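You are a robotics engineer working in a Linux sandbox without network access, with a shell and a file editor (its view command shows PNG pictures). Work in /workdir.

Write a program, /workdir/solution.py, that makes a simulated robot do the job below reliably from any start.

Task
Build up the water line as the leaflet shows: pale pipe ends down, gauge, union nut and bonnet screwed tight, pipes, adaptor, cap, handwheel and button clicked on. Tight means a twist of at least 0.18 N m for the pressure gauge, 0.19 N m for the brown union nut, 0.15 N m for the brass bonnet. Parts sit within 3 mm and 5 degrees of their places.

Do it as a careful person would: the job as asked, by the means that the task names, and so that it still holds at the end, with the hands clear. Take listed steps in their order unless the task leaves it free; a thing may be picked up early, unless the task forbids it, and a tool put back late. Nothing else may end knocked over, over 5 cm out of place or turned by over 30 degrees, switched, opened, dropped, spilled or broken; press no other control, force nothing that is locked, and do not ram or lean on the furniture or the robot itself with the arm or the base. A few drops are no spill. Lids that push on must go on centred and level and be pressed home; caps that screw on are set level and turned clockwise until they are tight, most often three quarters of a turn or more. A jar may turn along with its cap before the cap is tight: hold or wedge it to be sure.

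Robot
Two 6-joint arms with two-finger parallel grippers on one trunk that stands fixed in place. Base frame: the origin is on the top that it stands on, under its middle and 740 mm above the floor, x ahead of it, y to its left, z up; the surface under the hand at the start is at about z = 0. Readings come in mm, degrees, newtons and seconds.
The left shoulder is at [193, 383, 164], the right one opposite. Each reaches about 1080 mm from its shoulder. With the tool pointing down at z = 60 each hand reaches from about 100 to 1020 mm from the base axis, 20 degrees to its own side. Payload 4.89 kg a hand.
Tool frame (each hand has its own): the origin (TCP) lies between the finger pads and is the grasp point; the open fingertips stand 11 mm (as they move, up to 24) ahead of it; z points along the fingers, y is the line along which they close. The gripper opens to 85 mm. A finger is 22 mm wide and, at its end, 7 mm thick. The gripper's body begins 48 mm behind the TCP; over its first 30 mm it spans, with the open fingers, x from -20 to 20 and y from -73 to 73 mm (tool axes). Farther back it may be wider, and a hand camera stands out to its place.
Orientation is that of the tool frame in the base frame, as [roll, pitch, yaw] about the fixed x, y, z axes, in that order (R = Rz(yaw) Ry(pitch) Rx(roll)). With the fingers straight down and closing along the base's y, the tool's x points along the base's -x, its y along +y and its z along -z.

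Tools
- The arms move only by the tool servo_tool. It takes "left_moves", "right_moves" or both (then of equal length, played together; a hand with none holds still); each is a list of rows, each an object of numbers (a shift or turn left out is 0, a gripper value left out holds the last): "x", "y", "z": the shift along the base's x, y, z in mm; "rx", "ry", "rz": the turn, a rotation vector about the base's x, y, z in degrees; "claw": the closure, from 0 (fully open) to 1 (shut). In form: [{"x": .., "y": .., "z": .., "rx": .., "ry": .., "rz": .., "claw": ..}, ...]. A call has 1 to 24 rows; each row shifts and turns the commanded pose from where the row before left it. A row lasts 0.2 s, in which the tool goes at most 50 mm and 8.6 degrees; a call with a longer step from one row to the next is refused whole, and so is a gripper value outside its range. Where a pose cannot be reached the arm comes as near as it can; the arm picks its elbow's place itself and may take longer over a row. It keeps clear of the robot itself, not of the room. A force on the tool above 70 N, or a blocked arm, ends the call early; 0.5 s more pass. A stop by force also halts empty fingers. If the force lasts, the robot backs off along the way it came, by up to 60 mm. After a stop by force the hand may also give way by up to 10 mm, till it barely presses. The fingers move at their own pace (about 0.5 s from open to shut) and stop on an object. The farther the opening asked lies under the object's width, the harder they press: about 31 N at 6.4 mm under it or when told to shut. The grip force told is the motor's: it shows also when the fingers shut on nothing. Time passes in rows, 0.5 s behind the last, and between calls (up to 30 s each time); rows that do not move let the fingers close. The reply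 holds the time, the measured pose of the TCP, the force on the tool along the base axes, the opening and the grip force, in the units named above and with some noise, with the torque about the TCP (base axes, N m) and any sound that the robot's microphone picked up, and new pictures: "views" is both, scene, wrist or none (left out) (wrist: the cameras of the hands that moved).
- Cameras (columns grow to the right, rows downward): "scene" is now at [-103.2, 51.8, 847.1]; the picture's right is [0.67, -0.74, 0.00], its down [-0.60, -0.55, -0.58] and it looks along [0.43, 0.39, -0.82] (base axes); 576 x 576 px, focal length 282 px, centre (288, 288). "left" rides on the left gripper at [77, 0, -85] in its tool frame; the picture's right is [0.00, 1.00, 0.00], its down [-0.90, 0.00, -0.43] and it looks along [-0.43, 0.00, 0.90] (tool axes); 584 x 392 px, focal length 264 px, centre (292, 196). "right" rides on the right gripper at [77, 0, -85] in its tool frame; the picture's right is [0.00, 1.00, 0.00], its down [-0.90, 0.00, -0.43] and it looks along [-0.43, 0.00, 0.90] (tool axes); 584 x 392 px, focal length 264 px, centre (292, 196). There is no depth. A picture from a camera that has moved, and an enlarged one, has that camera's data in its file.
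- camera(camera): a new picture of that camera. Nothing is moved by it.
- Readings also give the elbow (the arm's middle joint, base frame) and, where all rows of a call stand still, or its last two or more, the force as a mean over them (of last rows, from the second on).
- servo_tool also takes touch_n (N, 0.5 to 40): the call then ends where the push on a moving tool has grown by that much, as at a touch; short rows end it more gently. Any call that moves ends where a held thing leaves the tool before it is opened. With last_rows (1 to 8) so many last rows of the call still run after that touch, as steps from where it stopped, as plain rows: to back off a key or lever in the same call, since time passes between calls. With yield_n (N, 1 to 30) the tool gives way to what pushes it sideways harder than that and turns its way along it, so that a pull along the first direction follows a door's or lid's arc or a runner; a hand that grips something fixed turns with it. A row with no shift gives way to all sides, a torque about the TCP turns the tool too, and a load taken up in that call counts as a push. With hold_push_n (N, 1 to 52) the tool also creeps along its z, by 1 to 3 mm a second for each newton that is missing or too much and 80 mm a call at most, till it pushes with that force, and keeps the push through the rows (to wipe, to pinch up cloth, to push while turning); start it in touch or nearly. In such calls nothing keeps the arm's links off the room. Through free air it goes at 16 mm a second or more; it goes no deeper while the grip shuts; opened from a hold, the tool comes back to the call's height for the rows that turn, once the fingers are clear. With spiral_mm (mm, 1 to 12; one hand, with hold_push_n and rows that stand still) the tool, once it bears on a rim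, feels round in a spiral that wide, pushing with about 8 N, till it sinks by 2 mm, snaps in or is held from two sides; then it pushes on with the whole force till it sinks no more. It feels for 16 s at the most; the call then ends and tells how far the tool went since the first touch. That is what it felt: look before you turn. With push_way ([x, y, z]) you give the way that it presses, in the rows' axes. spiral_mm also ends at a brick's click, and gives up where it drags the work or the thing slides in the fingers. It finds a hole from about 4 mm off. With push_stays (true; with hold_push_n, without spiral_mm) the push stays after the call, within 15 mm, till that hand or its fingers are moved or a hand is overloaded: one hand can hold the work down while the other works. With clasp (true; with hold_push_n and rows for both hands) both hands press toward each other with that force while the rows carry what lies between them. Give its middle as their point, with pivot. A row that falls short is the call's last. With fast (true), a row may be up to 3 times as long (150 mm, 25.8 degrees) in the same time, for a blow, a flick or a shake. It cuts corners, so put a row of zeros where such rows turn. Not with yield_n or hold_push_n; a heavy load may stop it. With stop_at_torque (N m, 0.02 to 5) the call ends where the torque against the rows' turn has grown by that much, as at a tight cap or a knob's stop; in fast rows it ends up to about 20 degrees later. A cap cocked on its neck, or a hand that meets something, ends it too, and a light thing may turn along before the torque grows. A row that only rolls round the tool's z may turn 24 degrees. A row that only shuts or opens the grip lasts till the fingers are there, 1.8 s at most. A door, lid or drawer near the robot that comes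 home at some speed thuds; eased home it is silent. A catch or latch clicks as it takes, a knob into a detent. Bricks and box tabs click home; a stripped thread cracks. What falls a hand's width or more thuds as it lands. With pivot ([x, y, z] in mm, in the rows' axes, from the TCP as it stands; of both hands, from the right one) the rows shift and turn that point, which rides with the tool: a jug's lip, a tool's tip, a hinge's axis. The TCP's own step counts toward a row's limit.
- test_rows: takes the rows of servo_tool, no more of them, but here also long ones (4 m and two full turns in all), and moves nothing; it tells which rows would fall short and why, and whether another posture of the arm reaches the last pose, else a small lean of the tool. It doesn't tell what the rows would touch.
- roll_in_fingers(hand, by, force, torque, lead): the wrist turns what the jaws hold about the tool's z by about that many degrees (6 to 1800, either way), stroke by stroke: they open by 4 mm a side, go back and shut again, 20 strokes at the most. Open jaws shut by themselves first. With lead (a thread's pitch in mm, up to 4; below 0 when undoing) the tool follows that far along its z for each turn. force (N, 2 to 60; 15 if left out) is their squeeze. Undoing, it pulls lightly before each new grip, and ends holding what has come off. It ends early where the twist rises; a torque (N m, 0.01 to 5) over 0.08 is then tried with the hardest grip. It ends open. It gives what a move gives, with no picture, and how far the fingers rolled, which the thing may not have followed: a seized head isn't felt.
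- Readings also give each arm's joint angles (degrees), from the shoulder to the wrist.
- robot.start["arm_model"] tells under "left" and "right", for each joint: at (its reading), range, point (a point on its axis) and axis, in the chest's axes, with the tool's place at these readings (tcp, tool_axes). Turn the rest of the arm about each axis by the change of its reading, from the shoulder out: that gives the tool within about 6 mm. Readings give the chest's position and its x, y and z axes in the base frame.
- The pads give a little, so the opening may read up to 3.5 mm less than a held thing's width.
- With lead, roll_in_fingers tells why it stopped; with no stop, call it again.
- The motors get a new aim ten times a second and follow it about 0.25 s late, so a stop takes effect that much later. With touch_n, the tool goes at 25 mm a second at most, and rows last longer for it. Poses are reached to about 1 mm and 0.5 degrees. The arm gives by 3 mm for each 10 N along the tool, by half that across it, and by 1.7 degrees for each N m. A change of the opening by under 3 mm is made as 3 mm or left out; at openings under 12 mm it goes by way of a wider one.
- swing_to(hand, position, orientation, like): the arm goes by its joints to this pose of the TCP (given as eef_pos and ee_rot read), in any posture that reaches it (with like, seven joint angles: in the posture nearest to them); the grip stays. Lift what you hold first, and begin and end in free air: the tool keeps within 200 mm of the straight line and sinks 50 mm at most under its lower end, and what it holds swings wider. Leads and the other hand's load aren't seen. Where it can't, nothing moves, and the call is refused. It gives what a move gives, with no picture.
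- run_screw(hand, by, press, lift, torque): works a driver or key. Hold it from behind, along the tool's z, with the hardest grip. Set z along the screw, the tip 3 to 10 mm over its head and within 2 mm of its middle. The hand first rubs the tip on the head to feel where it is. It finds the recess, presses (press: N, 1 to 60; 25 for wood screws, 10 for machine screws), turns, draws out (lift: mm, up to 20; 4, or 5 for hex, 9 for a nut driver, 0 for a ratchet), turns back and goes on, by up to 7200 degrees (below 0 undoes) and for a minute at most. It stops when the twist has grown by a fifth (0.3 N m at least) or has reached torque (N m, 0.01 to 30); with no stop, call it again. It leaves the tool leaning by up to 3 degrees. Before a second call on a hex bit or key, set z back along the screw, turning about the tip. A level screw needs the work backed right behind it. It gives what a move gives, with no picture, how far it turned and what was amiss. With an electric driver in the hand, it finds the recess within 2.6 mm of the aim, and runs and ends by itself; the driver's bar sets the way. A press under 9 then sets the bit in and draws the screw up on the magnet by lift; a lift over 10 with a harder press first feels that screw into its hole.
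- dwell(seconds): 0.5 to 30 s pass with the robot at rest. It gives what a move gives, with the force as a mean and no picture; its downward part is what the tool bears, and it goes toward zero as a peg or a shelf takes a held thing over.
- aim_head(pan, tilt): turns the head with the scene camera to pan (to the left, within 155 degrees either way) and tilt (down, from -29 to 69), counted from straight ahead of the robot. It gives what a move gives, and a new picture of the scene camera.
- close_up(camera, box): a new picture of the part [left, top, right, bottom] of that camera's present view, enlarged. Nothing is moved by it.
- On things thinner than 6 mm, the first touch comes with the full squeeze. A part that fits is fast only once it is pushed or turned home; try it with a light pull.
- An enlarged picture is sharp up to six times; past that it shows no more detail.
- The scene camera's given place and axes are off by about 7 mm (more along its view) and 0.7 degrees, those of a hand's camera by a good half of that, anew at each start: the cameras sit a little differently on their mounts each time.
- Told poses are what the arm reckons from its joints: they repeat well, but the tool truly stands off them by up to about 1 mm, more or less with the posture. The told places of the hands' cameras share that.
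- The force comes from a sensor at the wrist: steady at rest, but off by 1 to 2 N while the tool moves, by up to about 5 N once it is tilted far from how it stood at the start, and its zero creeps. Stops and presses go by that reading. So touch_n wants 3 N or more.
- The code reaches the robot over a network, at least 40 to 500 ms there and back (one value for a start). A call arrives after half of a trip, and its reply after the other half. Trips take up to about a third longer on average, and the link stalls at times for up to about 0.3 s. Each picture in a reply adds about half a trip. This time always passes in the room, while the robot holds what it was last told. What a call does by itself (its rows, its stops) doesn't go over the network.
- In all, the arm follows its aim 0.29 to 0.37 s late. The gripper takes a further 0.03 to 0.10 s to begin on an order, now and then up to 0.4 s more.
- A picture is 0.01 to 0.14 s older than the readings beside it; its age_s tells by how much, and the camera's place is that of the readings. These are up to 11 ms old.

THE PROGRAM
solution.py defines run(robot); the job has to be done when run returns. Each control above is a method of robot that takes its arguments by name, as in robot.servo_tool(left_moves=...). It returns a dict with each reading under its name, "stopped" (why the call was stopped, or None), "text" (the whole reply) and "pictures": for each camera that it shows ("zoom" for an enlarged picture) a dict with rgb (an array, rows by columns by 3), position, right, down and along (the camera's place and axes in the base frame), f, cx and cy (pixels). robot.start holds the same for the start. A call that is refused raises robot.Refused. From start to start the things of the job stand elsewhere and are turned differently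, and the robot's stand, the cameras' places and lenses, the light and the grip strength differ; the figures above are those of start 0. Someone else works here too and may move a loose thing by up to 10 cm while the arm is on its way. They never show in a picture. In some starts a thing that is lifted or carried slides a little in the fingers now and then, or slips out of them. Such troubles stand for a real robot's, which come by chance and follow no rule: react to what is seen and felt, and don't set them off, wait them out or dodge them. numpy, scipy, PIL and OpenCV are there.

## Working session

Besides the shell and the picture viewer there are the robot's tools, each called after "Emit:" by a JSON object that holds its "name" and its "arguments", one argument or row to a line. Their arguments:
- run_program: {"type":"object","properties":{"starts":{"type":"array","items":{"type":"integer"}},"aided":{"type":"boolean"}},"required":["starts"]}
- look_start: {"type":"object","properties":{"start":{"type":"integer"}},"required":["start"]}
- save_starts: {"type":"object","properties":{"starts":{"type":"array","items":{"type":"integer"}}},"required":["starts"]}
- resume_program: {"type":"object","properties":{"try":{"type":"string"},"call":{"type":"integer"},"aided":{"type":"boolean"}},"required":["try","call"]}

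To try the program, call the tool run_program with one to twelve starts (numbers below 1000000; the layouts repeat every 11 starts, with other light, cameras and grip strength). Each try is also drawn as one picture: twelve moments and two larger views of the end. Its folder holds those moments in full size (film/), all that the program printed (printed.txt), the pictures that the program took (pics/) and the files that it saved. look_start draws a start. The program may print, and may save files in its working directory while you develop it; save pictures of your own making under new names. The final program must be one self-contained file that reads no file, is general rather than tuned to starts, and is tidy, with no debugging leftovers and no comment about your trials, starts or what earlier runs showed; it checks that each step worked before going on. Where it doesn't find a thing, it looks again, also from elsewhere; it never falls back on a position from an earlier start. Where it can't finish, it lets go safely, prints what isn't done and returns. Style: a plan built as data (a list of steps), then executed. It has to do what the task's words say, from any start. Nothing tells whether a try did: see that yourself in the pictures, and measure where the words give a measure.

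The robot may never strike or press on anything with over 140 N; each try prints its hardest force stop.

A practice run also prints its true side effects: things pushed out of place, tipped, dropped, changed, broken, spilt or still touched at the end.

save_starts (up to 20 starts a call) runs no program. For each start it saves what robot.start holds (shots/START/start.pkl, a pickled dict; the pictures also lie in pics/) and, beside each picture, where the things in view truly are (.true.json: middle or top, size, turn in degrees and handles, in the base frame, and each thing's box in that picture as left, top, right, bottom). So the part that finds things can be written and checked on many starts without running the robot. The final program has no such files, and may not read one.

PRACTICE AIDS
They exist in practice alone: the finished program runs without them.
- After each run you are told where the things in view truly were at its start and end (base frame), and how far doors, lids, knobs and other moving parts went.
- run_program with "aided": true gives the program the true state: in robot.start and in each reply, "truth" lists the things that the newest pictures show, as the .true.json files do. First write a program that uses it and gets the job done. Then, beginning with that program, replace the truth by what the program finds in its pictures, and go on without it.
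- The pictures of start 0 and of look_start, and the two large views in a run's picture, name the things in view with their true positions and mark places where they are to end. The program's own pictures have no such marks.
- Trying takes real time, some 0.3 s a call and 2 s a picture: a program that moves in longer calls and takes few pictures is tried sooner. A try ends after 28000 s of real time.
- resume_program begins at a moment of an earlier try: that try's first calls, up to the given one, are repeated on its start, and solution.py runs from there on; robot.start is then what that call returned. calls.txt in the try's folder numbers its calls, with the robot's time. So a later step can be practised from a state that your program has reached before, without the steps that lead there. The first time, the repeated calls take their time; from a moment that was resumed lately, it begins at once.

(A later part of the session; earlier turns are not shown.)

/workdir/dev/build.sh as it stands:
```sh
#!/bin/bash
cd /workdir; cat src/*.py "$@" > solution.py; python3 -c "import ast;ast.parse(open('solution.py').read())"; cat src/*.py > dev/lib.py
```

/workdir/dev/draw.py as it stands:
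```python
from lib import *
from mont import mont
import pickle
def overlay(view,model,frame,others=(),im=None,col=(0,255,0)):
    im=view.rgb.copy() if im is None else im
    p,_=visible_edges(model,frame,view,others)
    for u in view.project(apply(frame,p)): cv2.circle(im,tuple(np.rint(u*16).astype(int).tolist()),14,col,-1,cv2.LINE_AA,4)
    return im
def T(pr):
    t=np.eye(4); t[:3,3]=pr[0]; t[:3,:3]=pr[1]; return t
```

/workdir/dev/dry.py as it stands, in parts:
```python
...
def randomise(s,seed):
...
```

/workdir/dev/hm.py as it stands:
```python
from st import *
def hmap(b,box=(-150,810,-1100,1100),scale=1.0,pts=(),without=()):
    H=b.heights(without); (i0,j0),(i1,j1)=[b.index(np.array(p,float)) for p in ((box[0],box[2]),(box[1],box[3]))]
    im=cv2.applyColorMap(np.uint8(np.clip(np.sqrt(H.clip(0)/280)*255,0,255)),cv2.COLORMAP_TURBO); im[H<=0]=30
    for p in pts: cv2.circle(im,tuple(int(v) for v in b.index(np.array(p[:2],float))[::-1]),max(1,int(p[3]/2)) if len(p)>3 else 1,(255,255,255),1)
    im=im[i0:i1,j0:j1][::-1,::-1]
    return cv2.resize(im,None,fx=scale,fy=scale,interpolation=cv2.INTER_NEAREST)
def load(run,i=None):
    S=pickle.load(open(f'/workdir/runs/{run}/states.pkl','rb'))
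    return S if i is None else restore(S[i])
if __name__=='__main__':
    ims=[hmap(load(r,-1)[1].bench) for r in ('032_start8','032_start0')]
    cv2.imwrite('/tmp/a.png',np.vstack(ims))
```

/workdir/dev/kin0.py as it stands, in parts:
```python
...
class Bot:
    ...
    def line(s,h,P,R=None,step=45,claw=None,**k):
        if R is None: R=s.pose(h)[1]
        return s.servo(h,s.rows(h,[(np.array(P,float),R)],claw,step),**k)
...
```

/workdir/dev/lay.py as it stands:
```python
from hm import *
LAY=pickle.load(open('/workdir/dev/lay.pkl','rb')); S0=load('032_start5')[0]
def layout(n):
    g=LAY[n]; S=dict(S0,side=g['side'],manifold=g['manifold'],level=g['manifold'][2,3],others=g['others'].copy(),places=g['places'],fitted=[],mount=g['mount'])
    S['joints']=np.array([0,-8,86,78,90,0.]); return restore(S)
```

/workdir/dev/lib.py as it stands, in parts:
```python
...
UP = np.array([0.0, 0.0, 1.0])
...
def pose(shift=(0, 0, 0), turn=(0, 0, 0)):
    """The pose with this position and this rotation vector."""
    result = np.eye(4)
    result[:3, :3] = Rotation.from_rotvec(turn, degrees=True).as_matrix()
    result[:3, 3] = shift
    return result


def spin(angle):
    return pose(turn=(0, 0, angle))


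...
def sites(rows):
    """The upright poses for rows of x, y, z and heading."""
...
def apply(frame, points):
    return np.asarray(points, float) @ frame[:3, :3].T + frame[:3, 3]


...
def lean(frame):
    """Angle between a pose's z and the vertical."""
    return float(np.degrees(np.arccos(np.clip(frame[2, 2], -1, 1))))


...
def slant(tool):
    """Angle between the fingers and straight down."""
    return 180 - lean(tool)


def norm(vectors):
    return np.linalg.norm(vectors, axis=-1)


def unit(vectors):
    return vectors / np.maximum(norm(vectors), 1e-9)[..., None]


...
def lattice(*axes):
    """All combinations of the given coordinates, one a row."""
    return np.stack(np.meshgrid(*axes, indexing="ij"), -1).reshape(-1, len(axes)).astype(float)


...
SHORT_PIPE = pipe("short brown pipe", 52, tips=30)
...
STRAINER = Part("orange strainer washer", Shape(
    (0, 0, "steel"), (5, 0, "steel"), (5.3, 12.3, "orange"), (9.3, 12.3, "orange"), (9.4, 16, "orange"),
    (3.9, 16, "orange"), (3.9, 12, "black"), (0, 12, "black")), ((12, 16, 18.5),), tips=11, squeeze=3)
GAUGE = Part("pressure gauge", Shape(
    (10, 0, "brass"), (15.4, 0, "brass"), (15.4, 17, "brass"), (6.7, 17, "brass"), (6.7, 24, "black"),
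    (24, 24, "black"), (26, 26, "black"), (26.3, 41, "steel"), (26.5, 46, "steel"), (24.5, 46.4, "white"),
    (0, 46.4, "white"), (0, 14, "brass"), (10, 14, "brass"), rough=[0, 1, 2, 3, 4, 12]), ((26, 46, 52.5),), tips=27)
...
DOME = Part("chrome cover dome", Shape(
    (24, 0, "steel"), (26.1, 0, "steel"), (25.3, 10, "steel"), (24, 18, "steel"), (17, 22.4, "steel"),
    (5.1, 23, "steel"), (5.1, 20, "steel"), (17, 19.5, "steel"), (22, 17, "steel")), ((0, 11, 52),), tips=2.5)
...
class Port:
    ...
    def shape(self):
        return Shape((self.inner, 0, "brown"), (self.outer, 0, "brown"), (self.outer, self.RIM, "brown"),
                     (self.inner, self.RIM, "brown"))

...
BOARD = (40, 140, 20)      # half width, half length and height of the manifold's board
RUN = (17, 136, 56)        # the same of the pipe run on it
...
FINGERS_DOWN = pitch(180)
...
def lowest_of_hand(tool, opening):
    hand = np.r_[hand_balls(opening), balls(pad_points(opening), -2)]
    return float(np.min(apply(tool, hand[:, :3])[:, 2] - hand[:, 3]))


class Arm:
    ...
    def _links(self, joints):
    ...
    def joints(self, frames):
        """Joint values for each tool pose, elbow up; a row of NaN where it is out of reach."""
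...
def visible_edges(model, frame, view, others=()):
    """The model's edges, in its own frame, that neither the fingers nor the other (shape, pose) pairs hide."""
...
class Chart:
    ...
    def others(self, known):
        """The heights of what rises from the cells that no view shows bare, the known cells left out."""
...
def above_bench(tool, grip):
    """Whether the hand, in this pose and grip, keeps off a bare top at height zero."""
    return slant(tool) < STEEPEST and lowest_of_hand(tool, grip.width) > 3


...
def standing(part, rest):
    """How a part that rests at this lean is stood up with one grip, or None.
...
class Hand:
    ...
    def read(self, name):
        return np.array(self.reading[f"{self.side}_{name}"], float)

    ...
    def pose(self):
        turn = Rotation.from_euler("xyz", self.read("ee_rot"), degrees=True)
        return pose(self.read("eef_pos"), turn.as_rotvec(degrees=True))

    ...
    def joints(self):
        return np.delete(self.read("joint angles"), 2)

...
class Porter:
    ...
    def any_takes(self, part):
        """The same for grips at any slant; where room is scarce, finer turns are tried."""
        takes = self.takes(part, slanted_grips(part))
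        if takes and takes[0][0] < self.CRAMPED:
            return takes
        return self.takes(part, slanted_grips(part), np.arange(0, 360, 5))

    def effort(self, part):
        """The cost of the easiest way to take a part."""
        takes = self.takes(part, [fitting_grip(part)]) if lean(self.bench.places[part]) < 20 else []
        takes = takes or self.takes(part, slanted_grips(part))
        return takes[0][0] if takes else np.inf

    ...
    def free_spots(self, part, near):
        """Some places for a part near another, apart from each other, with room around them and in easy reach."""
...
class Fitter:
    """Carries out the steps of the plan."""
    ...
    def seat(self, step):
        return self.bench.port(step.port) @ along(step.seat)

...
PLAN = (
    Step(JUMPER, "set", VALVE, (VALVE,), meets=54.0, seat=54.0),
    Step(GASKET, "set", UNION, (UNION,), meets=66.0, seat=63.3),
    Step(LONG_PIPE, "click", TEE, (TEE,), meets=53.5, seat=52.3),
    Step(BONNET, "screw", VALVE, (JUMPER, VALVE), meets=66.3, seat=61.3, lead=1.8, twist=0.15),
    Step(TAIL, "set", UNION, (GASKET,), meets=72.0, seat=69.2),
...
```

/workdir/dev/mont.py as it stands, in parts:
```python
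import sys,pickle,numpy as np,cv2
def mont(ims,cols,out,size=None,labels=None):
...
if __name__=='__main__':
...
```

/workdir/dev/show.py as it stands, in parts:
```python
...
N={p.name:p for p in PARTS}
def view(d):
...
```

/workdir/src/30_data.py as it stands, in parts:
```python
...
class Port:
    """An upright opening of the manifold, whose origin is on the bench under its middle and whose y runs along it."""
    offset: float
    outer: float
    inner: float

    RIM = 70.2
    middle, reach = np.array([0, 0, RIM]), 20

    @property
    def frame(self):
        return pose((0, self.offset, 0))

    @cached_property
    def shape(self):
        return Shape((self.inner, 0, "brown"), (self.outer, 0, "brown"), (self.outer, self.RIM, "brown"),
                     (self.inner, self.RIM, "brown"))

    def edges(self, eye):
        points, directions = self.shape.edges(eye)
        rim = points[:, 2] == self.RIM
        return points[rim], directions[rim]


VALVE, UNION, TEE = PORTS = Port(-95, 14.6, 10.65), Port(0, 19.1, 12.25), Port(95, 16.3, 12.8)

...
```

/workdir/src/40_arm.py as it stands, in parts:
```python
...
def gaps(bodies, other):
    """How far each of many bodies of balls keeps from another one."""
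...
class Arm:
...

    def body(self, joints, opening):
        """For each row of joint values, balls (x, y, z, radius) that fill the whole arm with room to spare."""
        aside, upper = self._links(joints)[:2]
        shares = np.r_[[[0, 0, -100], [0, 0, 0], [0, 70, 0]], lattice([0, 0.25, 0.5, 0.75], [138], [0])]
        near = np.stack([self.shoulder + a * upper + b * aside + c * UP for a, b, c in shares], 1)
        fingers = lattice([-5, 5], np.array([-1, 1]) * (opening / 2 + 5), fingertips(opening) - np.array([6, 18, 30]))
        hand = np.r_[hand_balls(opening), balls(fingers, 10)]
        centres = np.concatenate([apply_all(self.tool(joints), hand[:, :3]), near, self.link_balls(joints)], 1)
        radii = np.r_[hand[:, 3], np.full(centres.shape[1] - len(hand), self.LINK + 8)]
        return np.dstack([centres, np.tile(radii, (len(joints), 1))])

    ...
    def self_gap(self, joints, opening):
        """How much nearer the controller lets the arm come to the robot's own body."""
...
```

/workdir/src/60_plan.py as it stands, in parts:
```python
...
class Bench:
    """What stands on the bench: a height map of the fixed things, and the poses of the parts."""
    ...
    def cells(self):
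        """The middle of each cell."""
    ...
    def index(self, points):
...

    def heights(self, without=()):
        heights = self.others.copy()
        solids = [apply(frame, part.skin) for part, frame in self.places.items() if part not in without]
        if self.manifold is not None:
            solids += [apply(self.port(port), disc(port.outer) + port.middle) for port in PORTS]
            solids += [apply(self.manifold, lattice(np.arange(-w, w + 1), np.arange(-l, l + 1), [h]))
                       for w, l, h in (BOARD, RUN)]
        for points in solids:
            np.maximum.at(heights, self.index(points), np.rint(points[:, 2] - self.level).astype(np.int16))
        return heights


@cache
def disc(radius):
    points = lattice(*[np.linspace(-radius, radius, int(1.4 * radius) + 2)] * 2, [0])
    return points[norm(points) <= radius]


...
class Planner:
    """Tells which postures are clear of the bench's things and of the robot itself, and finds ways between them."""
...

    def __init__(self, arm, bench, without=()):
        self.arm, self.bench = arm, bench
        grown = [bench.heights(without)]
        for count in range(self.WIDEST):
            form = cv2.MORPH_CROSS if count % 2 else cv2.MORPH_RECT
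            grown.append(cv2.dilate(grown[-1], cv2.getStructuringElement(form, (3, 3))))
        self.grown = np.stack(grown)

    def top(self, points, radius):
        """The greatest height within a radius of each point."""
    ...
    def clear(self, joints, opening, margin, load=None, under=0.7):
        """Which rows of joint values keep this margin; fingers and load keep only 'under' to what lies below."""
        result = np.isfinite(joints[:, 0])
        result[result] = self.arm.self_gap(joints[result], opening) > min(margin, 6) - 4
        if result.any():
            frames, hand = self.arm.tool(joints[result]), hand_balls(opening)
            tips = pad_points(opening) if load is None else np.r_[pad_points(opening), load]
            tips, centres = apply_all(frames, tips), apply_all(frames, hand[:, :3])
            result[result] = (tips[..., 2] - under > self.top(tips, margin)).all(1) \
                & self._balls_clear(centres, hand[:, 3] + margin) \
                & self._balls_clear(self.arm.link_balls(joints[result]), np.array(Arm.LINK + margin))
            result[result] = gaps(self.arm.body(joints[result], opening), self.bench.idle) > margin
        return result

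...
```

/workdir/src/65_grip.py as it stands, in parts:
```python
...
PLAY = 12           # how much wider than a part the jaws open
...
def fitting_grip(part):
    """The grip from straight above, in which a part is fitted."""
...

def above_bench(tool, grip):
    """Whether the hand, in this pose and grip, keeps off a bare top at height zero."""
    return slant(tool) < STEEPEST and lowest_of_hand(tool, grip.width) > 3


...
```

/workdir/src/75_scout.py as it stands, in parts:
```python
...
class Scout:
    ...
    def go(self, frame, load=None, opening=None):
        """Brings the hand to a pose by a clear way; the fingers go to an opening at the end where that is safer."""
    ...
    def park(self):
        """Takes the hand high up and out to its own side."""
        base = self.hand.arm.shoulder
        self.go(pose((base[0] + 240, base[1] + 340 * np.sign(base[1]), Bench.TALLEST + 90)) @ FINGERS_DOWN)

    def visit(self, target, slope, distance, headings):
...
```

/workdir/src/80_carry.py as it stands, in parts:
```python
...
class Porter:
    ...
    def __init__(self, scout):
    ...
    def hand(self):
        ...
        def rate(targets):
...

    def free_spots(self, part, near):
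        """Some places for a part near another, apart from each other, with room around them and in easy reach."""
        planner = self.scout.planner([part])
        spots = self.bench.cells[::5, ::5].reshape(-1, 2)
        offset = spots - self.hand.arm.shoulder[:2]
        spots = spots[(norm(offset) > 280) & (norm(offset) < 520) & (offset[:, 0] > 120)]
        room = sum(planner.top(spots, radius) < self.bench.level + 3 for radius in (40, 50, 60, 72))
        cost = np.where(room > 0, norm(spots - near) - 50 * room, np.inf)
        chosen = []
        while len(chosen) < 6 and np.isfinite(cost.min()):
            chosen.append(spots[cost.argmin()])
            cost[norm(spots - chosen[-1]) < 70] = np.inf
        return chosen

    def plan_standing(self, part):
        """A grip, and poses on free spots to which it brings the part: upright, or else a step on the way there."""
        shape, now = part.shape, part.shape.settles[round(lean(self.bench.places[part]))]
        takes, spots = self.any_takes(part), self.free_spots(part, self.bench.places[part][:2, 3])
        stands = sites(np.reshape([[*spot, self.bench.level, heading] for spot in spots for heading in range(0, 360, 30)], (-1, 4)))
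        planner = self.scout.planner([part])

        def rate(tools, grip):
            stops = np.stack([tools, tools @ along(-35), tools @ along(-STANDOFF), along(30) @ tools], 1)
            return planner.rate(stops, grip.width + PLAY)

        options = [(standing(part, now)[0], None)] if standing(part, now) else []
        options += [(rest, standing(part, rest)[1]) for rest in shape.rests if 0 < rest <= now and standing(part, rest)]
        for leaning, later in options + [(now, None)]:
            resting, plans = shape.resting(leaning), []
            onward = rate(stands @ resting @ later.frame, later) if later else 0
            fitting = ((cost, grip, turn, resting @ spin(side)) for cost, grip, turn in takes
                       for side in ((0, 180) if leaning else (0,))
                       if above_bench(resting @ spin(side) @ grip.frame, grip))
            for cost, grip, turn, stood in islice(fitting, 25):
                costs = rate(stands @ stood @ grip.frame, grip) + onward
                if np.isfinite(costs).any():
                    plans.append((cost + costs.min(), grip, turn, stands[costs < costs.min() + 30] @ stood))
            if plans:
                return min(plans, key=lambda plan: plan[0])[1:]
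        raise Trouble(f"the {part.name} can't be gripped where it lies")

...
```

```bash
cd /workdir/dev; cat > g7.py <<'EOF'
from lay import *
r,s=layout(7); f=Fitter(s); p=f.porter; b=s.bench; part=DOME
for step in PLAN[:6]: b.places[step.part]=f.seat(step); b.fitted.append(step.part)
t=p.any_takes(part); print(len(t),standing(part,0) and standing(part,0)[0], part.shape.rests)
for c,g,turn in t[:40:4]: T=b.places[part]@spin(turn)@g.frame; print(round(c),round(g.cost),turn,round(slant(T)),lowest_of_hand(g.frame,g.width).round(1),above_bench(g.frame,g))
print(p.free_spots(part,b.places[part][:2,3]))
EOF
python3 g7.py
```

```text
14 0 [  0 180]Traceback (most recent call last):
  File "/workdir/dev/g7.py", line 5, in <module>
    for c,g,turn in t[:40:4]: T=b.places[part]@spin(turn)@g.frame; print(round(c),round(g.cost),turn,round(slant(T)),lowest_of_hand(g.frame,g.width).round(1),above_bench(g.frame,g))
                                                                                                                     ^^^^^^^^^^^^^^^^^^^^^^^^^^^^^^^^^^^^^
AttributeError: 'float' object has no attribute 'round'
```

```bash
cd /workdir/dev; sed -i 's/lowest_of_hand(g.frame,g.width).round(1)/round(lowest_of_hand(g.frame,g.width),1)/' g7.py; python3 g7.py
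```

```text
14 0 [  0 180]
47 18 315 37 1.2 False
54 25 315 37 2.2 False
82 18 330 37 1.2 False
92 25 135 30 2.7 False
[array([181., 121.]), array([271., 131.]), array([271., 201.]), array([181.,  51.]), array([331., 681.]), array([471., 171.])]
```

```bash
cd /workdir; python3 - <<'EOF'
def sub(path, old, new, count=1):
    s=open(path).read(); assert s.count(old)>=1,(path,old); open(path,'w').write(s.replace(old,new,count))
sub('src/65_grip.py','''def above_bench(tool, grip):''','''def above_bench(tool, grip, gap=3):''')
sub('src/65_grip.py','''lowest_of_hand(tool, grip.width) > 3''','''lowest_of_hand(tool, grip.width) > gap''')
C='src/80_carry.py'
sub(C,'''if above_bench(resting @ spin(side) @ grip.frame, grip))''','''if above_bench(resting @ spin(side) @ grip.frame, grip, 0))''')
s=open(C).read(); a=s.index('    def free_spots'); b=s.index('    def plan_standing')
s=s[:a]+'''    def free_spots(self, part, near):
        """Some places for a part near another, with room to take it from above even when the line is finished."""
        planner, grip = Planner(self.hand.arm, self.bench, [part], finished=True), fitting_grip(part)
        spots = self.bench.cells[::5, ::5].reshape(-1, 2)
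        offset = spots - self.hand.arm.shoulder[:2]
        spots = spots[(norm(offset) > 260) & (norm(offset) < 600) & (offset[:, 0] > 60)]
        room = sum(planner.top(spots, radius) < self.bench.level + 3 for radius in (40, 50, 60, 72))
        cost = np.where(room > 0, norm(spots - near) - 50 * room, np.inf)
        chosen = []
        while len(chosen) < 6 and np.isfinite(cost.min()):
            spot = spots[cost.argmin()]
            tools = sites([[*spot, self.bench.level, heading] for heading in range(0, 360, 30)]) @ grip.frame
            easy = np.sum(planner.rate(tools[:, None], grip.width + PLAY) < 15) > 2
            chosen += [spot] * int(easy)
            cost[norm(spots - spot) < (70 if easy else 25)] = np.inf
        return chosen

'''+s[b:]
open(C,'w').write(s)
P='src/60_plan.py'
sub(P,'''    def heights(self, without=()):
        heights''','''    def heights(self, without=(), finished=False):
        """The height of each cell, without some parts, and if so asked with room for the finished line."""
        heights''')
sub(P,'''            solids += [apply(self.port(port), disc(port.outer) + port.middle) for port in PORTS]
''','''            solids += [apply(self.port(port), disc(27) + port.finished * UP if finished else disc(port.outer) + port.middle)
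                       for port in PORTS]
''')
sub(P,'''    def __init__(self, arm, bench, without=()):
        self.arm, self.bench = arm, bench
        grown = [bench.heights(without)]''','''    def __init__(self, arm, bench, without=(), finished=False):
        self.arm, self.bench = arm, bench
        grown = [bench.heights(without, finished)]''')
D='src/30_data.py'
sub(D,'''    inner: float

''','''    inner: float
    finished: float       # how tall it is with all its parts on

''')
sub(D,'''Port(-95, 14.6, 10.65), Port(0, 19.1, 12.25), Port(95, 16.3, 12.8)''','''Port(-95, 14.6, 10.65, 136), Port(0, 19.1, 12.25, 145), Port(95, 16.3, 12.8, 200)''')
EOF
dev/build.sh dev/d0.py; cd dev; export OMP_NUM_THREADS=1 OPENBLAS_NUM_THREADS=1; (python3 dry.py 1,2,4,11,12,13,14,15,16 > /tmp/d1.txt 2>&1 & python3 dry.py 7,8,10,17,18,19,20,21,22 > /tmp/d2.txt 2>&1; wait); cat /tmp/d1.txt /tmp/d2.txt | cut -c1-400
```

```text
1 46s 3026 |..........................
2 42s 2962 .|.................. span105:pressure gauge ......
4 31s 2817 |............... span75:pressure gauge ........
11 20s 2788 |................ span75:pressure gauge ......
12 21s 2952 |.......................
13 26s 3011 |.................... span105:pressure gauge .....
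14 24s 2989 |................. span75:pressure gauge ........
15 27s 3011 |................... span75:pressure gauge .....
16 51s 3092 .|.................. span75:pressure gauge .......
7 39s 3027 |................. span75:pressure gauge ........
8 43s 2933 .|......................
10 41s 3076 .|........................
17 21s 2842 |.......................
18 20s 3003 |................ span75:pressure gauge ........
19 35s 3012 .|........................
20 21s 2929 |............... span75:pressure gauge ........
21 27s 2989 |........................
22 51s 3037 ..|................ span75:pressure gauge .......
```

```bash
cd /workdir/dev
export OMP_NUM_THREADS=1 OPENBLAS_NUM_THREADS=1; cp lib.py /tmp/lib_bak.py; nohup python3 dry.py 23 70 > /tmp/d3.txt 2>&1 &
```

```text
(no output)
```

Emit:
{"name": "run_program", "arguments": {
  "starts": [0,5,8],
  "aided": true
}}

```text
start 0: the program ran to its end; ended at 1680 s after 709 calls; force stops 0; side effects: none; picture: runs/033_start0/film.png
truly, at the start (base frame, mm): orange strainer washer middle [411.0, 508.0, 8.0], turned 0.0 degrees; black union gasket middle [147.0, 696.0, 6.0], turned 123.0 degrees; brown union tail middle [179.0, 589.0, 18.0], turned -28.0 degrees; chrome cover dome middle [61.0, 264.0, 12.0], turned 90.0 degrees; long brown pipe middle [256.0, 608.0, 13.0], turned -121.0 degrees; blue adaptor middle [367.0, 322.0, 17.0], turned -54.0 degrees; brass bonnet middle [367.0, 94.0, 13.0], turned -74.0 degrees; brown union nut middle [222.0, 141.0, 12.0], turned -81.0 degrees; pressure gauge middle [344.0, 712.0, 23.0], turned -81.0 degrees; short brown pipe middle [162.0, 482.0, 13.0], turned -131.0 degrees; red handwheel middle [361.0, 197.0, 11.0], turned -62.0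 degrees; white test cap middle [525.0, 608.0, 13.0], turned 73.0 degrees; orange socket tester middle [250.0, 775.0, 35.0], turned -90.0 degrees; white dimmer knob middle [180.0, 770.0, 8.0], turned -90.0 degrees; blue dimmer module middle [180.0, 840.0, 21.0], turned -85.0 degrees; white cover plate middle [335.0, 885.0, 6.0], turned -95.0 degrees
truly, at the end (base frame, mm): orange strainer washer middle [292.0, 470.0, 159.0], turned 4.0 degrees; black union gasket middle [290.0, 375.0, 69.0], turned 45.0 degrees; brown union tail middle [289.0, 375.0, 87.0], turned -87.0 degrees; chrome cover dome middle [291.0, 280.0, 76.0], turned 150.0 degrees; long brown pipe middle [290.0, 470.0, 95.0], turned 133.0 degrees; blue adaptor middle [291.0, 470.0, 142.0], turned 67.0 degrees; brown union nut middle [290.0, 375.0, 72.0], turned -15.0 degrees; pressure gauge middle [293.0, 470.0, 178.0], turned -78.0 degrees; short brown pipe middle [289.0, 375.0, 112.0], turned -92.0 degrees; red handwheel middle [290.0, 280.0, 115.0], turned -52.0 degrees; white test cap middle [289.0, 375.0, 133.0], turned -32.0 degrees; orange socket tester middle [250.0, 775.0, 35.0], turned -90.0 degrees; white dimmer knob middle [180.0, 770.0, 8.0], turned -90.0 degrees; blue dimmer module middle [180.0, 840.0, 21.0], turned -85.0 degrees; white cover plate middle [335.0, 885.0, 6.0], turned -95.0 degrees; white switch module middle [180.0, 920.0, 15.0], turned -96.0 degrees
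The water line is built.

start 5: the program ran to its end; ended at 1630 s after 802 calls; force stops 0; side effects: none; picture: runs/033_start5/film.png
truly, at the start (base frame, mm): orange strainer washer middle [475.0, 490.0, 8.0], turned 168.0 degrees; black union gasket middle [403.0, 503.0, 6.0], turned -70.0 degrees; brown union tail middle [344.0, 634.0, 18.0], turned -17.0 degrees; brass jumper middle [407.0, 274.0, 15.0], turned 95.0 degrees; chrome cover dome middle [219.0, 141.0, 12.0], turned -123.0 degrees; long brown pipe middle [298.0, 744.0, 13.0], turned 79.0 degrees; blue adaptor middle [465.0, 640.0, 17.0], turned 85.0 degrees; brass bonnet middle [518.0, 125.0, 13.0], turned 47.0 degrees; brown union nut middle [263.0, 529.0, 12.0], turned 106.0 degrees; pressure gauge middle [152.0, 650.0, 23.0], turned -35.0 degrees; short brown pipe middle [467.0, 354.0, 13.0], turned -153.0 degrees; red handwheel middle [271.0, 381.0, 11.0], turned -10.0 degrees; white test cap middle [232.0, 636.0, 13.0], turned -93.0 degrees; blue index button middle [293.0, 160.0, 7.0], turned -154.0 degrees; red cement tile middle [440.0, -5.0, 8.0], turned -85.0 degrees; blue cement tile middle [355.0, -5.0, 8.0], turned 94.0 degrees
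truly, at the end (base frame, mm): orange strainer washer middle [340.0, 521.0, 158.0], turned 175.0 degrees; black union gasket middle [340.0, 425.0, 69.0], turned -74.0 degrees; brown union tail middle [340.0, 424.0, 87.0], turned -47.0 degrees; brass jumper middle [339.0, 330.0, 69.0], turned 110.0 degrees; chrome cover dome middle [340.0, 331.0, 76.0], turned -77.0 degrees; long brown pipe middle [340.0, 520.0, 95.0], turned 106.0 degrees; blue adaptor middle [340.0, 520.0, 140.0], turned 65.0 degrees; brass bonnet middle [340.0, 330.0, 90.0], turned 0.0 degrees; brown union nut middle [340.0, 425.0, 72.0], turned 99.0 degrees; pressure gauge middle [340.0, 520.0, 176.0], turned -119.0 degrees; short brown pipe middle [340.0, 424.0, 112.0], turned 26.0 degrees; red handwheel middle [340.0, 330.0, 115.0], turned 50.0 degrees; white test cap middle [340.0, 424.0, 133.0], turned -108.0 degrees; blue index button middle [340.0, 330.0, 129.0], turned -123.0 degrees; orange socket tester middle [300.0, 825.0, 35.0], turned -90.0 degrees; white dimmer knob middle [230.0, 820.0, 8.0], turned -90.0 degrees
Looking again, as stopped in row 6 (left hand): the held thing left the tool; the commanded pose is now the measured one.
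The water line is built.

start 8: the program ran to its end; ended at 1846 s after 817 calls; force stops 0; side effects: none; picture: runs/033_start8/film.png
truly, at the start (base frame, mm): orange strainer washer middle [318.0, -55.0, 8.0], turned 165.0 degrees; black union gasket middle [183.0, -313.0, 6.0], turned 104.0 degrees; brown union tail middle [407.0, -225.0, 18.0], turned 91.0 degrees; brass jumper middle [258.0, -461.0, 15.0], turned -77.0 degrees; chrome cover dome middle [420.0, -322.0, 12.0], turned 55.0 degrees; long brown pipe middle [268.0, 14.0, 13.0], turned 91.0 degrees; blue adaptor middle [101.0, -105.0, 17.0], turned 165.0 degrees; brass bonnet middle [218.0, -528.0, 13.0], turned 53.0 degrees; brown union nut middle [261.0, -370.0, 12.0], turned 11.0 degrees; pressure gauge middle [233.0, -148.0, 23.0], turned 66.0 degrees; short brown pipe middle [562.0, 5.0, 13.0], turned -91.0 degrees; red handwheel middle [354.0, -514.0, 11.0], turned -67.0 degrees; white test cap middle [445.0, -147.0, 13.0], turned 54.0 degrees; blue index button middle [422.0, -534.0, 7.0], turned -99.0 degrees; orange socket tester middle [300.0, 125.0, 35.0], turned -90.0 degrees; green cross spacer middle [260.0, -805.0, 13.0], turned -90.0 degrees
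truly, at the end (base frame, mm): orange strainer washer middle [340.0, -180.0, 158.0], turned 41.0 degrees; brown union tail middle [341.0, -275.0, 87.0], turned 76.0 degrees; chrome cover dome middle [340.0, -371.0, 76.0], turned 56.0 degrees; long brown pipe middle [340.0, -180.0, 95.0], turned -59.0 degrees; blue adaptor middle [340.0, -180.0, 141.0], turned -48.0 degrees; brass bonnet middle [340.0, -370.0, 90.0], turned -69.0 degrees; brown union nut middle [340.0, -275.0, 72.0], turned 16.0 degrees; pressure gauge middle [340.0, -180.0, 177.0], turned 33.0 degrees; short brown pipe middle [341.0, -275.0, 112.0], turned 43.0 degrees; red handwheel middle [340.0, -370.0, 115.0], turned -63.0 degrees; white test cap middle [341.0, -275.0, 133.0], turned 114.0 degrees; blue index button middle [340.0, -370.0, 129.0], turned -84.0 degrees; green cross spacer middle [260.0, -745.0, 13.0], turned -78.0 degrees; green cross spacer middle [260.0, -805.0, 13.0], turned -90.0 degrees; red cement tile middle [355.0, -790.0, 8.0], turned 177.0 degrees; green cross spacer middle [260.0, -685.0, 13.0], turned -66.0 degrees
Looking again, as the brass jumper can't be made out in the fingers.
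The water line is built.
```

```bash
cd /workdir; cat /tmp/d3.txt | grep -A1 -E "FAIL|view|span[0-6]" | cut -c1-300; wc -l /tmp/d3.txt; for s in 0 5 8; do grep -E "TROUBLE|!!|holder|on_line (pressure|blue ad)|cpu" runs/033_start$s/log.txt | cut -c1-250; done; grep -n "STEP pressure" -A12 runs/033_start0/log.txt | cut -c1-150
```

```text
24 20s 2943 |................. span105:pressure gauge .......
25 28s 3001 .|.................. span75:pressure gauge ......
--
   FAIL short brown pipe at [201. 432.]: the short brown pipe can't be gripped where it lies ['do', 'bring', 'fetch', 'stand', 'plan_standing']
 ....
--
35 22s 3091 |................. span105:pressure gauge ........
36 17s 2756 .|............... span75:pressure gauge ....
--
   FAIL short brown pipe at [225. 352.]: the short brown pipe can't be gripped where it lies ['do', 'bring', 'fetch', 'stand', 'plan_standing']
 ....
--
46 33s 2945 |.................. span105:pressure gauge ......
47 39s 3105 .|................. span75:pressure gauge .......
--
   FAIL orange strainer washer at [206. 748.]: the orange strainer washer can't be gripped where it lies ['do', 'bring', 'fetch', 'stand', 'plan_standing']
 .. span75:pressure gauge ......
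--
   FAIL short brown pipe at [ 178. -408.]: the short brown pipe can't be gripped where it lies ['do', 'bring', 'fetch', 'stand', 'plan_standing']
 ...
57 54s 2986 .|................. span105:pressure gauge .......
58 41s 2987 |................... span75:pressure gauge .....
45 /tmp/d3.txt
802   on_line blue adaptor sup 0.91 d [0.6 0.2 0.6] lean 0.5 | err [ 1. -0.] foot 119.0 tilt 0
1326   holder z [-0.31  0.78 -0.54] slant 57
1392   on_line pressure gauge sup 0.84 d [0.6 0.4 1. ] lean 0.4 | err [1. 0.] foot 153.0 tilt 0
1486   !! 629 ['the left upper arm leant on something, up to 25 N']
1488   !! 631 ['the left upper arm leant on something, up to 15 N']
1492   !! 632 ['the left upper arm leant on something, up to 14 N']
1494   !! 633 ['the left upper arm leant on something, up to 12 N']
1495   !! 634 ['the left upper arm leant on something, up to 14 N']
1497   !! 635 ['the left upper arm leant on something, up to 16 N']
1503   !! 636 ['the left upper arm leant on something, up to 16 N']
1680 cpu 100
632   !! 317 ['heard: thud', 'stopped in row 6 (left hand): the held thing left the tool; the commanded pose is now the measured one']
632 TROUBLE Trouble('stopped in row 6 (left hand): the held thing left the tool; the commanded pose is now the measured one') call 317 ['do', 'bring', 'fetch', 'stand', 'carry', 'go', 'travel', 'follow', '<genexpr>', 'servo']
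767   on_line blue adaptor sup 0.96 d [-0.  0.  1.] lean 0.3 | err [ 0. -1.] foot 119.0 tilt 0
1287   holder z [-0.31  0.78 -0.54] slant 57
1350   on_line pressure gauge sup 0.88 d [0.2 0.4 1.2] lean 0.1 | err [ 0. -1.] foot 153.0 tilt 0
1630 cpu 111
245 TROUBLE Trouble("the brass jumper can't be made out in the fingers") call 124 ['do', 'bring', 'fetch', 'stand', 'carry', 'in_hand']
957   on_line blue adaptor sup 0.97 d [ 0.2 -0.  -0.2] lean 0.7 | err [-0. -0.] foot 119.0 tilt 1
1497   holder z [-0.81 -0.43 -0.41] slant 66
1571   on_line pressure gauge sup 0.90 d [-0.1  0.   0.2] lean 0.6 | err [-0. -0.] foot 153.0 tilt 0
1846 cpu 140
110:1129 STEP pressure gauge call 476
111-1135   measure pressure gauge sup 0.82 d [-0.5  0.3  0. ] lean 0.0 | err [1. 1.] foot 0.0 tilt 0
112-1143   take True slant 0 w 52.3 30.5
113-1151   in_hand pressure gauge sup 0.94 d [ 0.2 -1.2 -0.6] lean 0.6 | err [1. 0.] foot 226.0 tilt 0
114-1151   receiver orange strainer washer sup 0.96 d [0.3 0.  0. ] lean 0.0 | err [1. 1.] foot 150.0 tilt 0
115-1161   in at 159.8 (meets 159.2) snaps 0
116-1326   holder z [-0.31  0.78 -0.54] slant 57
117-1348   measure pressure gauge sup 0.92 d [-0.2 -1.4  0.5] lean 0.9 | err [0. 0.] foot 153.0 tilt 1
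118-1356   take True slant 1 w 52.3 30.4
119-1392   on_line pressure gauge sup 0.84 d [0.6 0.4 1. ] lean 0.4 | err [1. 0.] foot 153.0 tilt 0
120-1392 STEP red handwheel call 591
121-1399   measure red handwheel sup 0.76 d [-0.  -0.6 -0. ] lean 0.0 | err [ 1. -1.] foot 0.0 tilt 0
122-1399   measure red handwheel sup 0.51 d [-0.3  0.1  0. ] lean 34.0 | err [-1.  2.] foot 0.0 tilt 0
```

```bash
cd /workdir; grep -E "^(62[5-9]|63[0-7]) " runs/033_start0/moves.txt | cut -c1-200; sed -n 625,640p runs/033_start0/calls.txt | cut -c1-200; ls runs/033_start0 runs/033_start0/pics | head -40; du -sh runs; df -h /workdir | tail -1
```

```text
625 1476.8 l 12 [0.0, 0.0, -10.0, 0.0, 0.0, 0.0]  {'touch_n': 3} -> [134.7, 691.2, 40.3] P [-168.8  317.1    1.1] F [-0.3, 0.8, -2.9] M 0.12 w 25.0 30.7 STOP 
626 1478.2 l 1 [0, 0, 0, 0, 0, 0] 37.0  -> [134.7, 691.2, 40.2] P [-168.8  317.1    1. ] F [0.1, 0.4, -3.1] M 0.1 w 37.4 0.1  
627 1480.4 l 6 [35.0, 0.5, 35.7, 0.0, 0.0, 0.0]   -> [169.8, 691.0, 75.9] P  F [-0.6, 0.3, -3.4] M 0.09 w 37.4 0.0  
628 1481.7 l 1 [0, 0, 0, 0, 0, 0] 37.0  -> [169.7, 691.1, 75.8] P  F [-0.6, 0.1, -3.1] M 0.07 w 37.4 0.2  
629 1485.9 l 16 [-48.7, -0.7, 52.9, 18.2, -39.4, 44.7]   -> [120.8, 690.2, 129.4] P  F [0.3, 0.4, -1.8] M -0.02 w 37.4 0.0  ['the left upper arm leant on something, up to 25 N']
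631 1488.2 l 2 [0.6, 0.4, -10.5, 0.1, -0.0, 0.1]   -> [121.5, 690.4, 118.3] P  F [0.1, 0.1, -1.3] M -0.02 w 37.4 0.1  ['the left upper arm leant on something, up to 15 N']
632 1492.0 l 14 [-0.1, 0.2, -64.4, 0.1, -0.0, 0.1]  {'touch_n': 7} -> [122.4, 690.5, 53.4] P  F [0.1, 0.5, -1.6] M -0.01 w 37.4 0.1  ['the left upper arm leant on something, up to 14 N']
633 1493.5 l 1 [0, 0, 0, 0, 0, 0] 0.0  -> [121.8, 690.9, 53.4] P  F [0.3, 0.7, -1.8] M -0.02 w 25.0 30.9  ['the left upper arm leant on something, up to 12 N']
634 1495.1 l 3 [0.0, 0.0, 10.0, 0.0, 0.0, 0.0]   -> [122.0, 691.1, 63.1] P [-168.7  316.3    9.7] F [0.3, 0.3, -2.3] M -0.02 w 25.0 30.9  ['the left upper arm leant on something, up to 14 N']
635 1497.3 l 6 [0.0, 0.0, 50.0, 0.0, 0.0, 0.0]   -> [121.8, 690.6, 113.8] P [-168.9  315.8   60.4] F [0.6, 0.6, -1.7] M -0.02 w 25.0 30.5  ['the left upper arm leant on something, up to 16 N']
636 1503.3 l 24 [184.5, -251.2, 159.4, -0.0, -0.0, -64.1]   -> [306.0, 439.3, 272.7] P [ 15.2  64.5 219.3] F [0.2, 0.8, -1.7] M -0.02 w 25.0 30.9  ['the left upper arm leant on something, up to 16 N']
637 1506.3 l 10 [-15.6, -65.2, -55.6, 0.0, -0.0, -25.9]   -> [290.6, 373.7, 217.3] P [ -0.1  -0.8 163.9] F [0.5, 0.5, -1.4] M -0.02 w 25.0 30.7  
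625 1476.8 s servo_tool
626 1478.2 s servo_tool
627 1480.4 s servo_tool
628 1481.7 s servo_tool
629 1485.9 s servo_tool
630 1486.3 s close_up
631 1488.2 s servo_tool
632 1492.0 s servo_tool
633 1493.5 s servo_tool
634 1495.1 s servo_tool
635 1497.3 s servo_tool
636 1503.3 s servo_tool
637 1506.3 s servo_tool
638 1506.7 s close_up
639 1507.6 s close_up
640 1511.4 s servo_tool
runs/033_start0:
calls.txt
film
film.png
log.txt
moves.txt
pics
printed.txt
shots.pkl
solution.py
states.pkl
survey0.pkl

runs/033_start0/pics:
000_left.json
000_left.png
000_right.json
000_right.png
000_scene.json
000_scene.png
012_zoom.json
012_zoom.png
013_zoom.json
013_zoom.png
014_zoom.json
014_zoom.png
015_zoom.json
015_zoom.png
019_zoom.json
019_zoom.png
020_zoom.json
020_zoom.png
021_zoom.json
021_zoom.png
022_zoom.json
022_zoom.png
025_zoom.json
025_zoom.png
026_zoom.json
026_zoom.png
2.1G	runs
/dev/vda        252G  3.6G   78G   5% /
```

```bash
cd /workdir/dev; cat > g8.py <<'EOF'
from lay import *
r,s=layout(0); arm=s.hand.arm
print(arm.shoulder)
for tcp in ([120.8,690.2,129.4],[122.4,690.5,53.4],[169.7,691.1,75.8]):
  T=pose(tcp)@FINGERS_DOWN
  J=arm.joints([T@spin(a) for a in range(0,360,30)]); J=J[np.isfinite(J[:,0])][:1]
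  aside,upper=[v[0] for v in arm._links(J)[:2]]; u=unit(upper); w=np.cross(aside,u)
  pts=apply(pose((290,470,153)),GAUGE.skin)-arm.shoulder
  A=pts@aside; R=np.hypot(np.minimum(pts@u,0),pts@w)
  print(J.round(),[ (r0,A[R<r0].min(initial=999).round()) for r0 in (20,30,40,50,60,70)])
EOF
python3 g8.py
```

```text
[ 60.1 420.1 163.8]
[[-106.  -31.  144.  114.   90. -106.]] [(20, np.float64(208.0)), (30, np.float64(208.0)), (40, np.float64(208.0)), (50, np.float64(208.0)), (60, np.float64(208.0)), (70, np.float64(208.0))]
[[-106.  -20.  153.  133.   90. -106.]] [(20, np.float64(208.0)), (30, np.float64(208.0)), (40, np.float64(208.0)), (50, np.float64(208.0)), (60, np.float64(208.0)), (70, np.float64(208.0))]
[[-95. -20. 149. 129.  90. -95.]] [(20, np.float64(211.0)), (30, np.float64(208.0)), (40, np.float64(207.0)), (50, np.float64(207.0)), (60, np.float64(207.0)), (70, np.float64(207.0))]
```

```bash
cd /workdir; python3 - <<'EOF'
def sub(path, old, new, count=1):
    s=open(path).read(); assert s.count(old)>=1,(path,old); open(path,'w').write(s.replace(old,new,count))
sub('src/40_arm.py','''    def body(self, joints, opening):''','''    def upper_gap(self, joints, columns):
        """How far the shoulder's housing and the upper arm keep from upright columns (x, y, top, radius)."""
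        aside, upper = (vector[:, None] for vector in self._links(joints)[:2])
        shares = np.array([[0, 158], [0, 120], [0.13, 138], [0.26, 138], [0.4, 138], [0.55, 138]])
        offsets = (self.shoulder + shares[:, :1] * upper + shares[:, 1:] * aside)[:, :, None] - columns[:, :3]
        beside, above = norm(offsets[..., :2]) - columns[:, 3], offsets[..., 2]
        return np.hypot(np.maximum(beside, 0), np.maximum(above, 0)).min((1, 2), initial=np.inf) - 62

    def body(self, joints, opening):''')
P='src/60_plan.py'
s=open(P).read(); a=s.index('    def heights('); b=s.index('@cache\ndef disc')
s=s[:a]+'''    def columns(self, finished=False):
        """The ports and what is on them, now or in the end, as upright columns (x, y, top, radius)."""
        ports = [(*self.port(port)[:2, 3], *((self.level + port.finished, 27) if finished else (port.RIM, port.outer)))
                 for port in PORTS if self.manifold is not None]
        parts = [(*apply(frame, part.shape.height * UP), part.shape.radius)
                 for part, frame in self.places.items() if frame[2, 3] > self.level + 50 and lean(frame) < 20]
        return np.reshape(ports + parts, (-1, 4))

    def heights(self, without=(), finished=False):
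        """The height of each cell, without some parts, and if so asked with room for the finished line."""
        heights = self.others.copy()
        solids = [apply(frame, part.skin) for part, frame in self.places.items() if part not in without]
        if self.manifold is not None:
            solids += [disc(column[3]) + column[:3] for column in self.columns(finished)[:len(PORTS)]]
            solids += [apply(self.manifold, lattice(np.arange(-w, w + 1), np.arange(-l, l + 1), [h]))
                       for w, l, h in (BOARD, RUN)]
        for points in solids:
            np.maximum.at(heights, self.index(points), np.rint(points[:, 2] - self.level).astype(np.int16))
        return heights


'''+s[b:]
open(P,'w').write(s)
sub(P,'''        self.grown = np.stack(grown)
''','''        self.grown, self.columns = np.stack(grown), bench.columns(finished)
        pans = np.arange(-180.0, 181)
        barred = pans[arm.upper_gap(np.c_[pans, np.zeros((len(pans), 5))], self.columns) < 2]
        self.pans = barred[barred < 0].max(initial=-180), barred[barred > 0].min(initial=180)
''')
sub(P,'''        result = np.isfinite(joints[:, 0])
        result[result] = self.arm.self_gap(joints[result], opening) > min(margin, 6) - 4
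''','''        result = (joints[:, 0] > self.pans[0]) & (joints[:, 0] < self.pans[1])
        result[result] = self.arm.self_gap(joints[result], opening) > min(margin, 6) - 4
''')
sub(P,'''            result[result] = gaps(self.arm.body(joints[result], opening), self.bench.idle) > margin
''','''            result[result] = (gaps(self.arm.body(joints[result], opening), self.bench.idle) > margin) \\
                & (self.arm.upper_gap(joints[result], self.columns) > 2)
''')
sub('src/75_scout.py','''        self.go(pose((base[0] + 240, base[1] + 340 * np.sign(base[1]), Bench.TALLEST + 90)) @ FINGERS_DOWN)
''','''        tools = sites([[base[0] + 240, base[1] + out * np.sign(base[1]), Bench.TALLEST + 90, 0] for out in (340, 150)])
        tools = tools @ FINGERS_DOWN
        self.go(tools[np.isfinite(self.planner().rate(tools[:, None], self.hand.opening)).argmax()])
''')
EOF
dev/build.sh dev/d0.py; cat /tmp/d3.txt | grep -B1 -E "FAIL|view|span[0-6]" | cut -c1-200; wc -l /tmp/d3.txt;  grep -B8 -A8 TROUBLE runs/033_start8/log.txt | cut -c1-200
```

```text
23 29s 3151 |..........................
24 20s 2943 |................. span105:pressure gauge .......
--
33 43s 2702 |................. span75:pressure gauge . 
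   FAIL short brown pipe at [201. 432.]: the short brown pipe can't be gripped where it lies ['do', 'bring', 'fetch', 'stand', 'plan_standing']
--
34 27s 2977 |.........................
35 22s 3091 |................. span105:pressure gauge ........
--
44 42s 2874 |.................. span75:pressure gauge .. 
   FAIL short brown pipe at [225. 352.]: the short brown pipe can't be gripped where it lies ['do', 'bring', 'fetch', 'stand', 'plan_standing']
--
45 37s 2945 |..........................
46 33s 2945 |.................. span105:pressure gauge ......
--
55 42s 2910 |............... 
   FAIL orange strainer washer at [206. 748.]: the orange strainer washer can't be gripped where it lies ['do', 'bring', 'fetch', 'stand', 'plan_standing']
--
56 41s 2693 |.................... 
   FAIL short brown pipe at [ 178. -408.]: the short brown pipe can't be gripped where it lies ['do', 'bring', 'fetch', 'stand', 'plan_standing']
 ...
57 54s 2986 .|................. span105:pressure gauge .......
47 /tmp/d3.txt
190   measure brown union nut sup 0.31 d [ 0.5 -3.   0. ] lean 180.0 | err [ 3. -3.] foot 0.0 tilt 0
198   take True slant 15 w 54.0 23.9
206   in_hand brown union nut sup 0.89 d [ 0.1  0.1 -0.5] lean 0.3 | err [-0.  0.] foot 40.0 tilt 0
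217 STEP brass jumper call 114
217  stand brass jumper
231   measure brass jumper sup 0.87 d [ 0.8 -0.8  0. ] lean 0.0 | err [-0. -1.] foot 0.0 tilt 0
238   take True slant 37 w 6.0 22.4
245   in_hand brass jumper sup 0.00 d [-0.  -0.  -0.8] lean 0.0 | err [ 0. -0.] foot 40.0 tilt 0
245 TROUBLE Trouble("the brass jumper can't be made out in the fingers") call 124 ['do', 'bring', 'fetch', 'stand', 'carry', 'in_hand']
340  chart {'button': (422, -535, 0), 'cap': (444, -147, 0), 'bonnet': (217, -528, 90), 'gauge': (234, -150, 0), 'handwheel': (400, -479, 0), 'gasket': (183, -312, 0), 'adaptor': (101, -106, 90), 'nut
   missing []
377   measure brass jumper sup 0.89 d [-0.7 -0.2  0. ] lean 0.0 | err [1. 1.] foot 0.0 tilt 0
384   take True slant 0 w 6.0 21.8
392   in_hand brass jumper sup 0.80 d [-0.4 -0.  -1.5] lean 1.2 | err [-0.  1.] foot 130.0 tilt 1
392   receiver port sup 0.94 d [0.3 0.7 0. ] lean 0.0
404   in at 55.3 (meets 54.0) snaps 0
422   on_line brass jumper sup 0.91 d [ 0.8  1.3 -0.4] lean 0.5 | err [-0.  0.] foot 54.0 tilt 0
```

```bash
cd /workdir/dev; cat > sh.py <<'EOF'
"sh.py run keys [clock_lo clock_hi] [raw]"
from show import *
S=pickle.load(open(f'/workdir/runs/{sys.argv[1]}/shots.pkl','rb')); lo,hi=(float(sys.argv[3]),float(sys.argv[4])) if len(sys.argv)>4 else (0,1e9)
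S=[dict(d,rgb=cv2.imdecode(d['rgb'],1)) for d in S if any(k in d['tag']+':'+d['part'] for k in sys.argv[2].split(',')) and lo<=d['clock']<=hi]
ims=[(overlay(view(d),N[d['part']].shape,d['fit']) if len(sys.argv)<6 and d['part'] in N else d['rgb']) for d in S]
ims=[cv2.resize(np.ascontiguousarray(i[:,70:-70]),None,fx=.7,fy=.7,interpolation=cv2.INTER_AREA) for i in ims]
mont(ims,min(4,len(ims)),'/tmp/a.png',labels=['%s %.0f %.2f'%(d['tag'],d['clock'],d['sup']) for d in S])
EOF
python3 sh.py 033_start8 jumper 220 400
```

```text
(no output)
```

View /tmp/a.png

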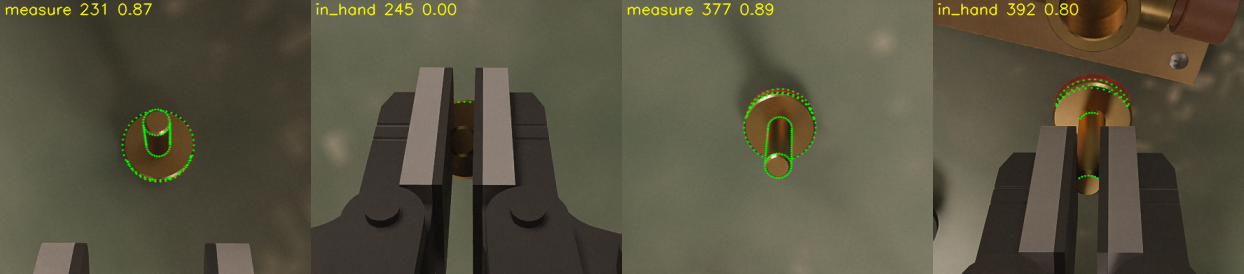

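```bash
cd /workdir/dev; cat > g9.py <<'EOF'
from show import *
import glob
R=[]
for f in glob.glob('/workdir/runs/03[23]_*/shots.pkl'):
    for d in pickle.load(open(f,'rb')):
        if d['tag']=='in_hand':
            v=view(dict(d,rgb=np.zeros((392,584,3)))); R.append((len(visible_edges(N[d['part']].shape,d['guess'],v)[0]),d['part'].split()[-1],round(d['sup'],2),round(slant(d['tool']))))
print(sorted(R)[:30]); print(sorted(R,key=lambda r:r[2])[:20])
EOF
python3 g9.py
cat > g10.py <<'EOF'
from dry import *
ims=[]
for n,part in ((33,SHORT_PIPE),(44,SHORT_PIPE),(55,STRAINER),(56,SHORT_PIPE)):
    r,s=layout(n%11); randomise(s,n); b=s.bench; f=Fitter(s); p=f.porter; fr=b.places[part]; c=apply(fr,part.shape.middle); base=s.hand.arm.shoulder
    t=p.any_takes(part); print(n,p.effort(part),len(t),t[0][0] if t else None, norm((c-base)[:2]).round())
    ims.append(cv2.resize(hmap(b,(c[0]-150,c[0]+150,c[1]-150,c[1]+150),2,pts=[(*base[:2],0,75),(*c,50)]),(300,300)))
cv2.imwrite('/tmp/a.png',np.hstack(ims))
EOF
python3 g10.py
```

```text
[(14, 'jumper', 0.0, 37), (20, 'jumper', 0.95, 15), (22, 'jumper', 0.9, 15), (23, 'jumper', 1.0, 37), (58, 'button', 1.0, 0), (60, 'button', 1.0, 0), (60, 'jumper', 0.86, 0), (62, 'button', 1.0, 1), (62, 'jumper', 0.88, 0), (65, 'jumper', 0.9, 0), (66, 'pipe', 0.87, 45), (67, 'cap', 0.97, 0), (67, 'jumper', 0.8, 0), (68, 'jumper', 0.89, 0), (69, 'cap', 0.96, 0), (70, 'button', 0.96, 0), (70, 'cap', 0.96, 7), (72, 'cap', 0.95, 0), (72, 'cap', 0.99, 0), (77, 'jumper', 0.8, 1), (78, 'cap', 1.0, 38), (80, 'cap', 0.92, 37), (80, 'pipe', 0.89, 45), (83, 'jumper', 0.86, 0), (86, 'pipe', 0.93, 53), (87, 'pipe', 0.93, 53), (97, 'pipe', 0.91, 52), (97, 'washer', 0.99, 0), (98, 'washer', 0.87, 0), (99, 'washer', 0.93, 0)]
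[(14, 'jumper', 0.0, 37), (125, 'pipe', 0.67, 0), (188, 'bonnet', 0.68, 23), (159, 'pipe', 0.72, 0), (180, 'tail', 0.72, 0), (184, 'tail', 0.72, 0), (168, 'bonnet', 0.74, 60), (185, 'dome', 0.74, 53), (184, 'tail', 0.75, 0), (144, 'pipe', 0.75, 60), (149, 'bonnet', 0.77, 0), (160, 'pipe', 0.78, 0), (172, 'bonnet', 0.78, 52), (169, 'pipe', 0.79, 60), (185, 'bonnet', 0.79, 0), (175, 'dome', 0.79, 0), (149, 'bonnet', 0.79, 0), (77, 'jumper', 0.8, 1), (67, 'jumper', 0.8, 0), (120, 'pipe', 0.8, 0)]
33 inf 0 None 141.0
44 inf 0 None 178.0
55 inf 0 None 359.0
56 inf 0 None 118.0
```

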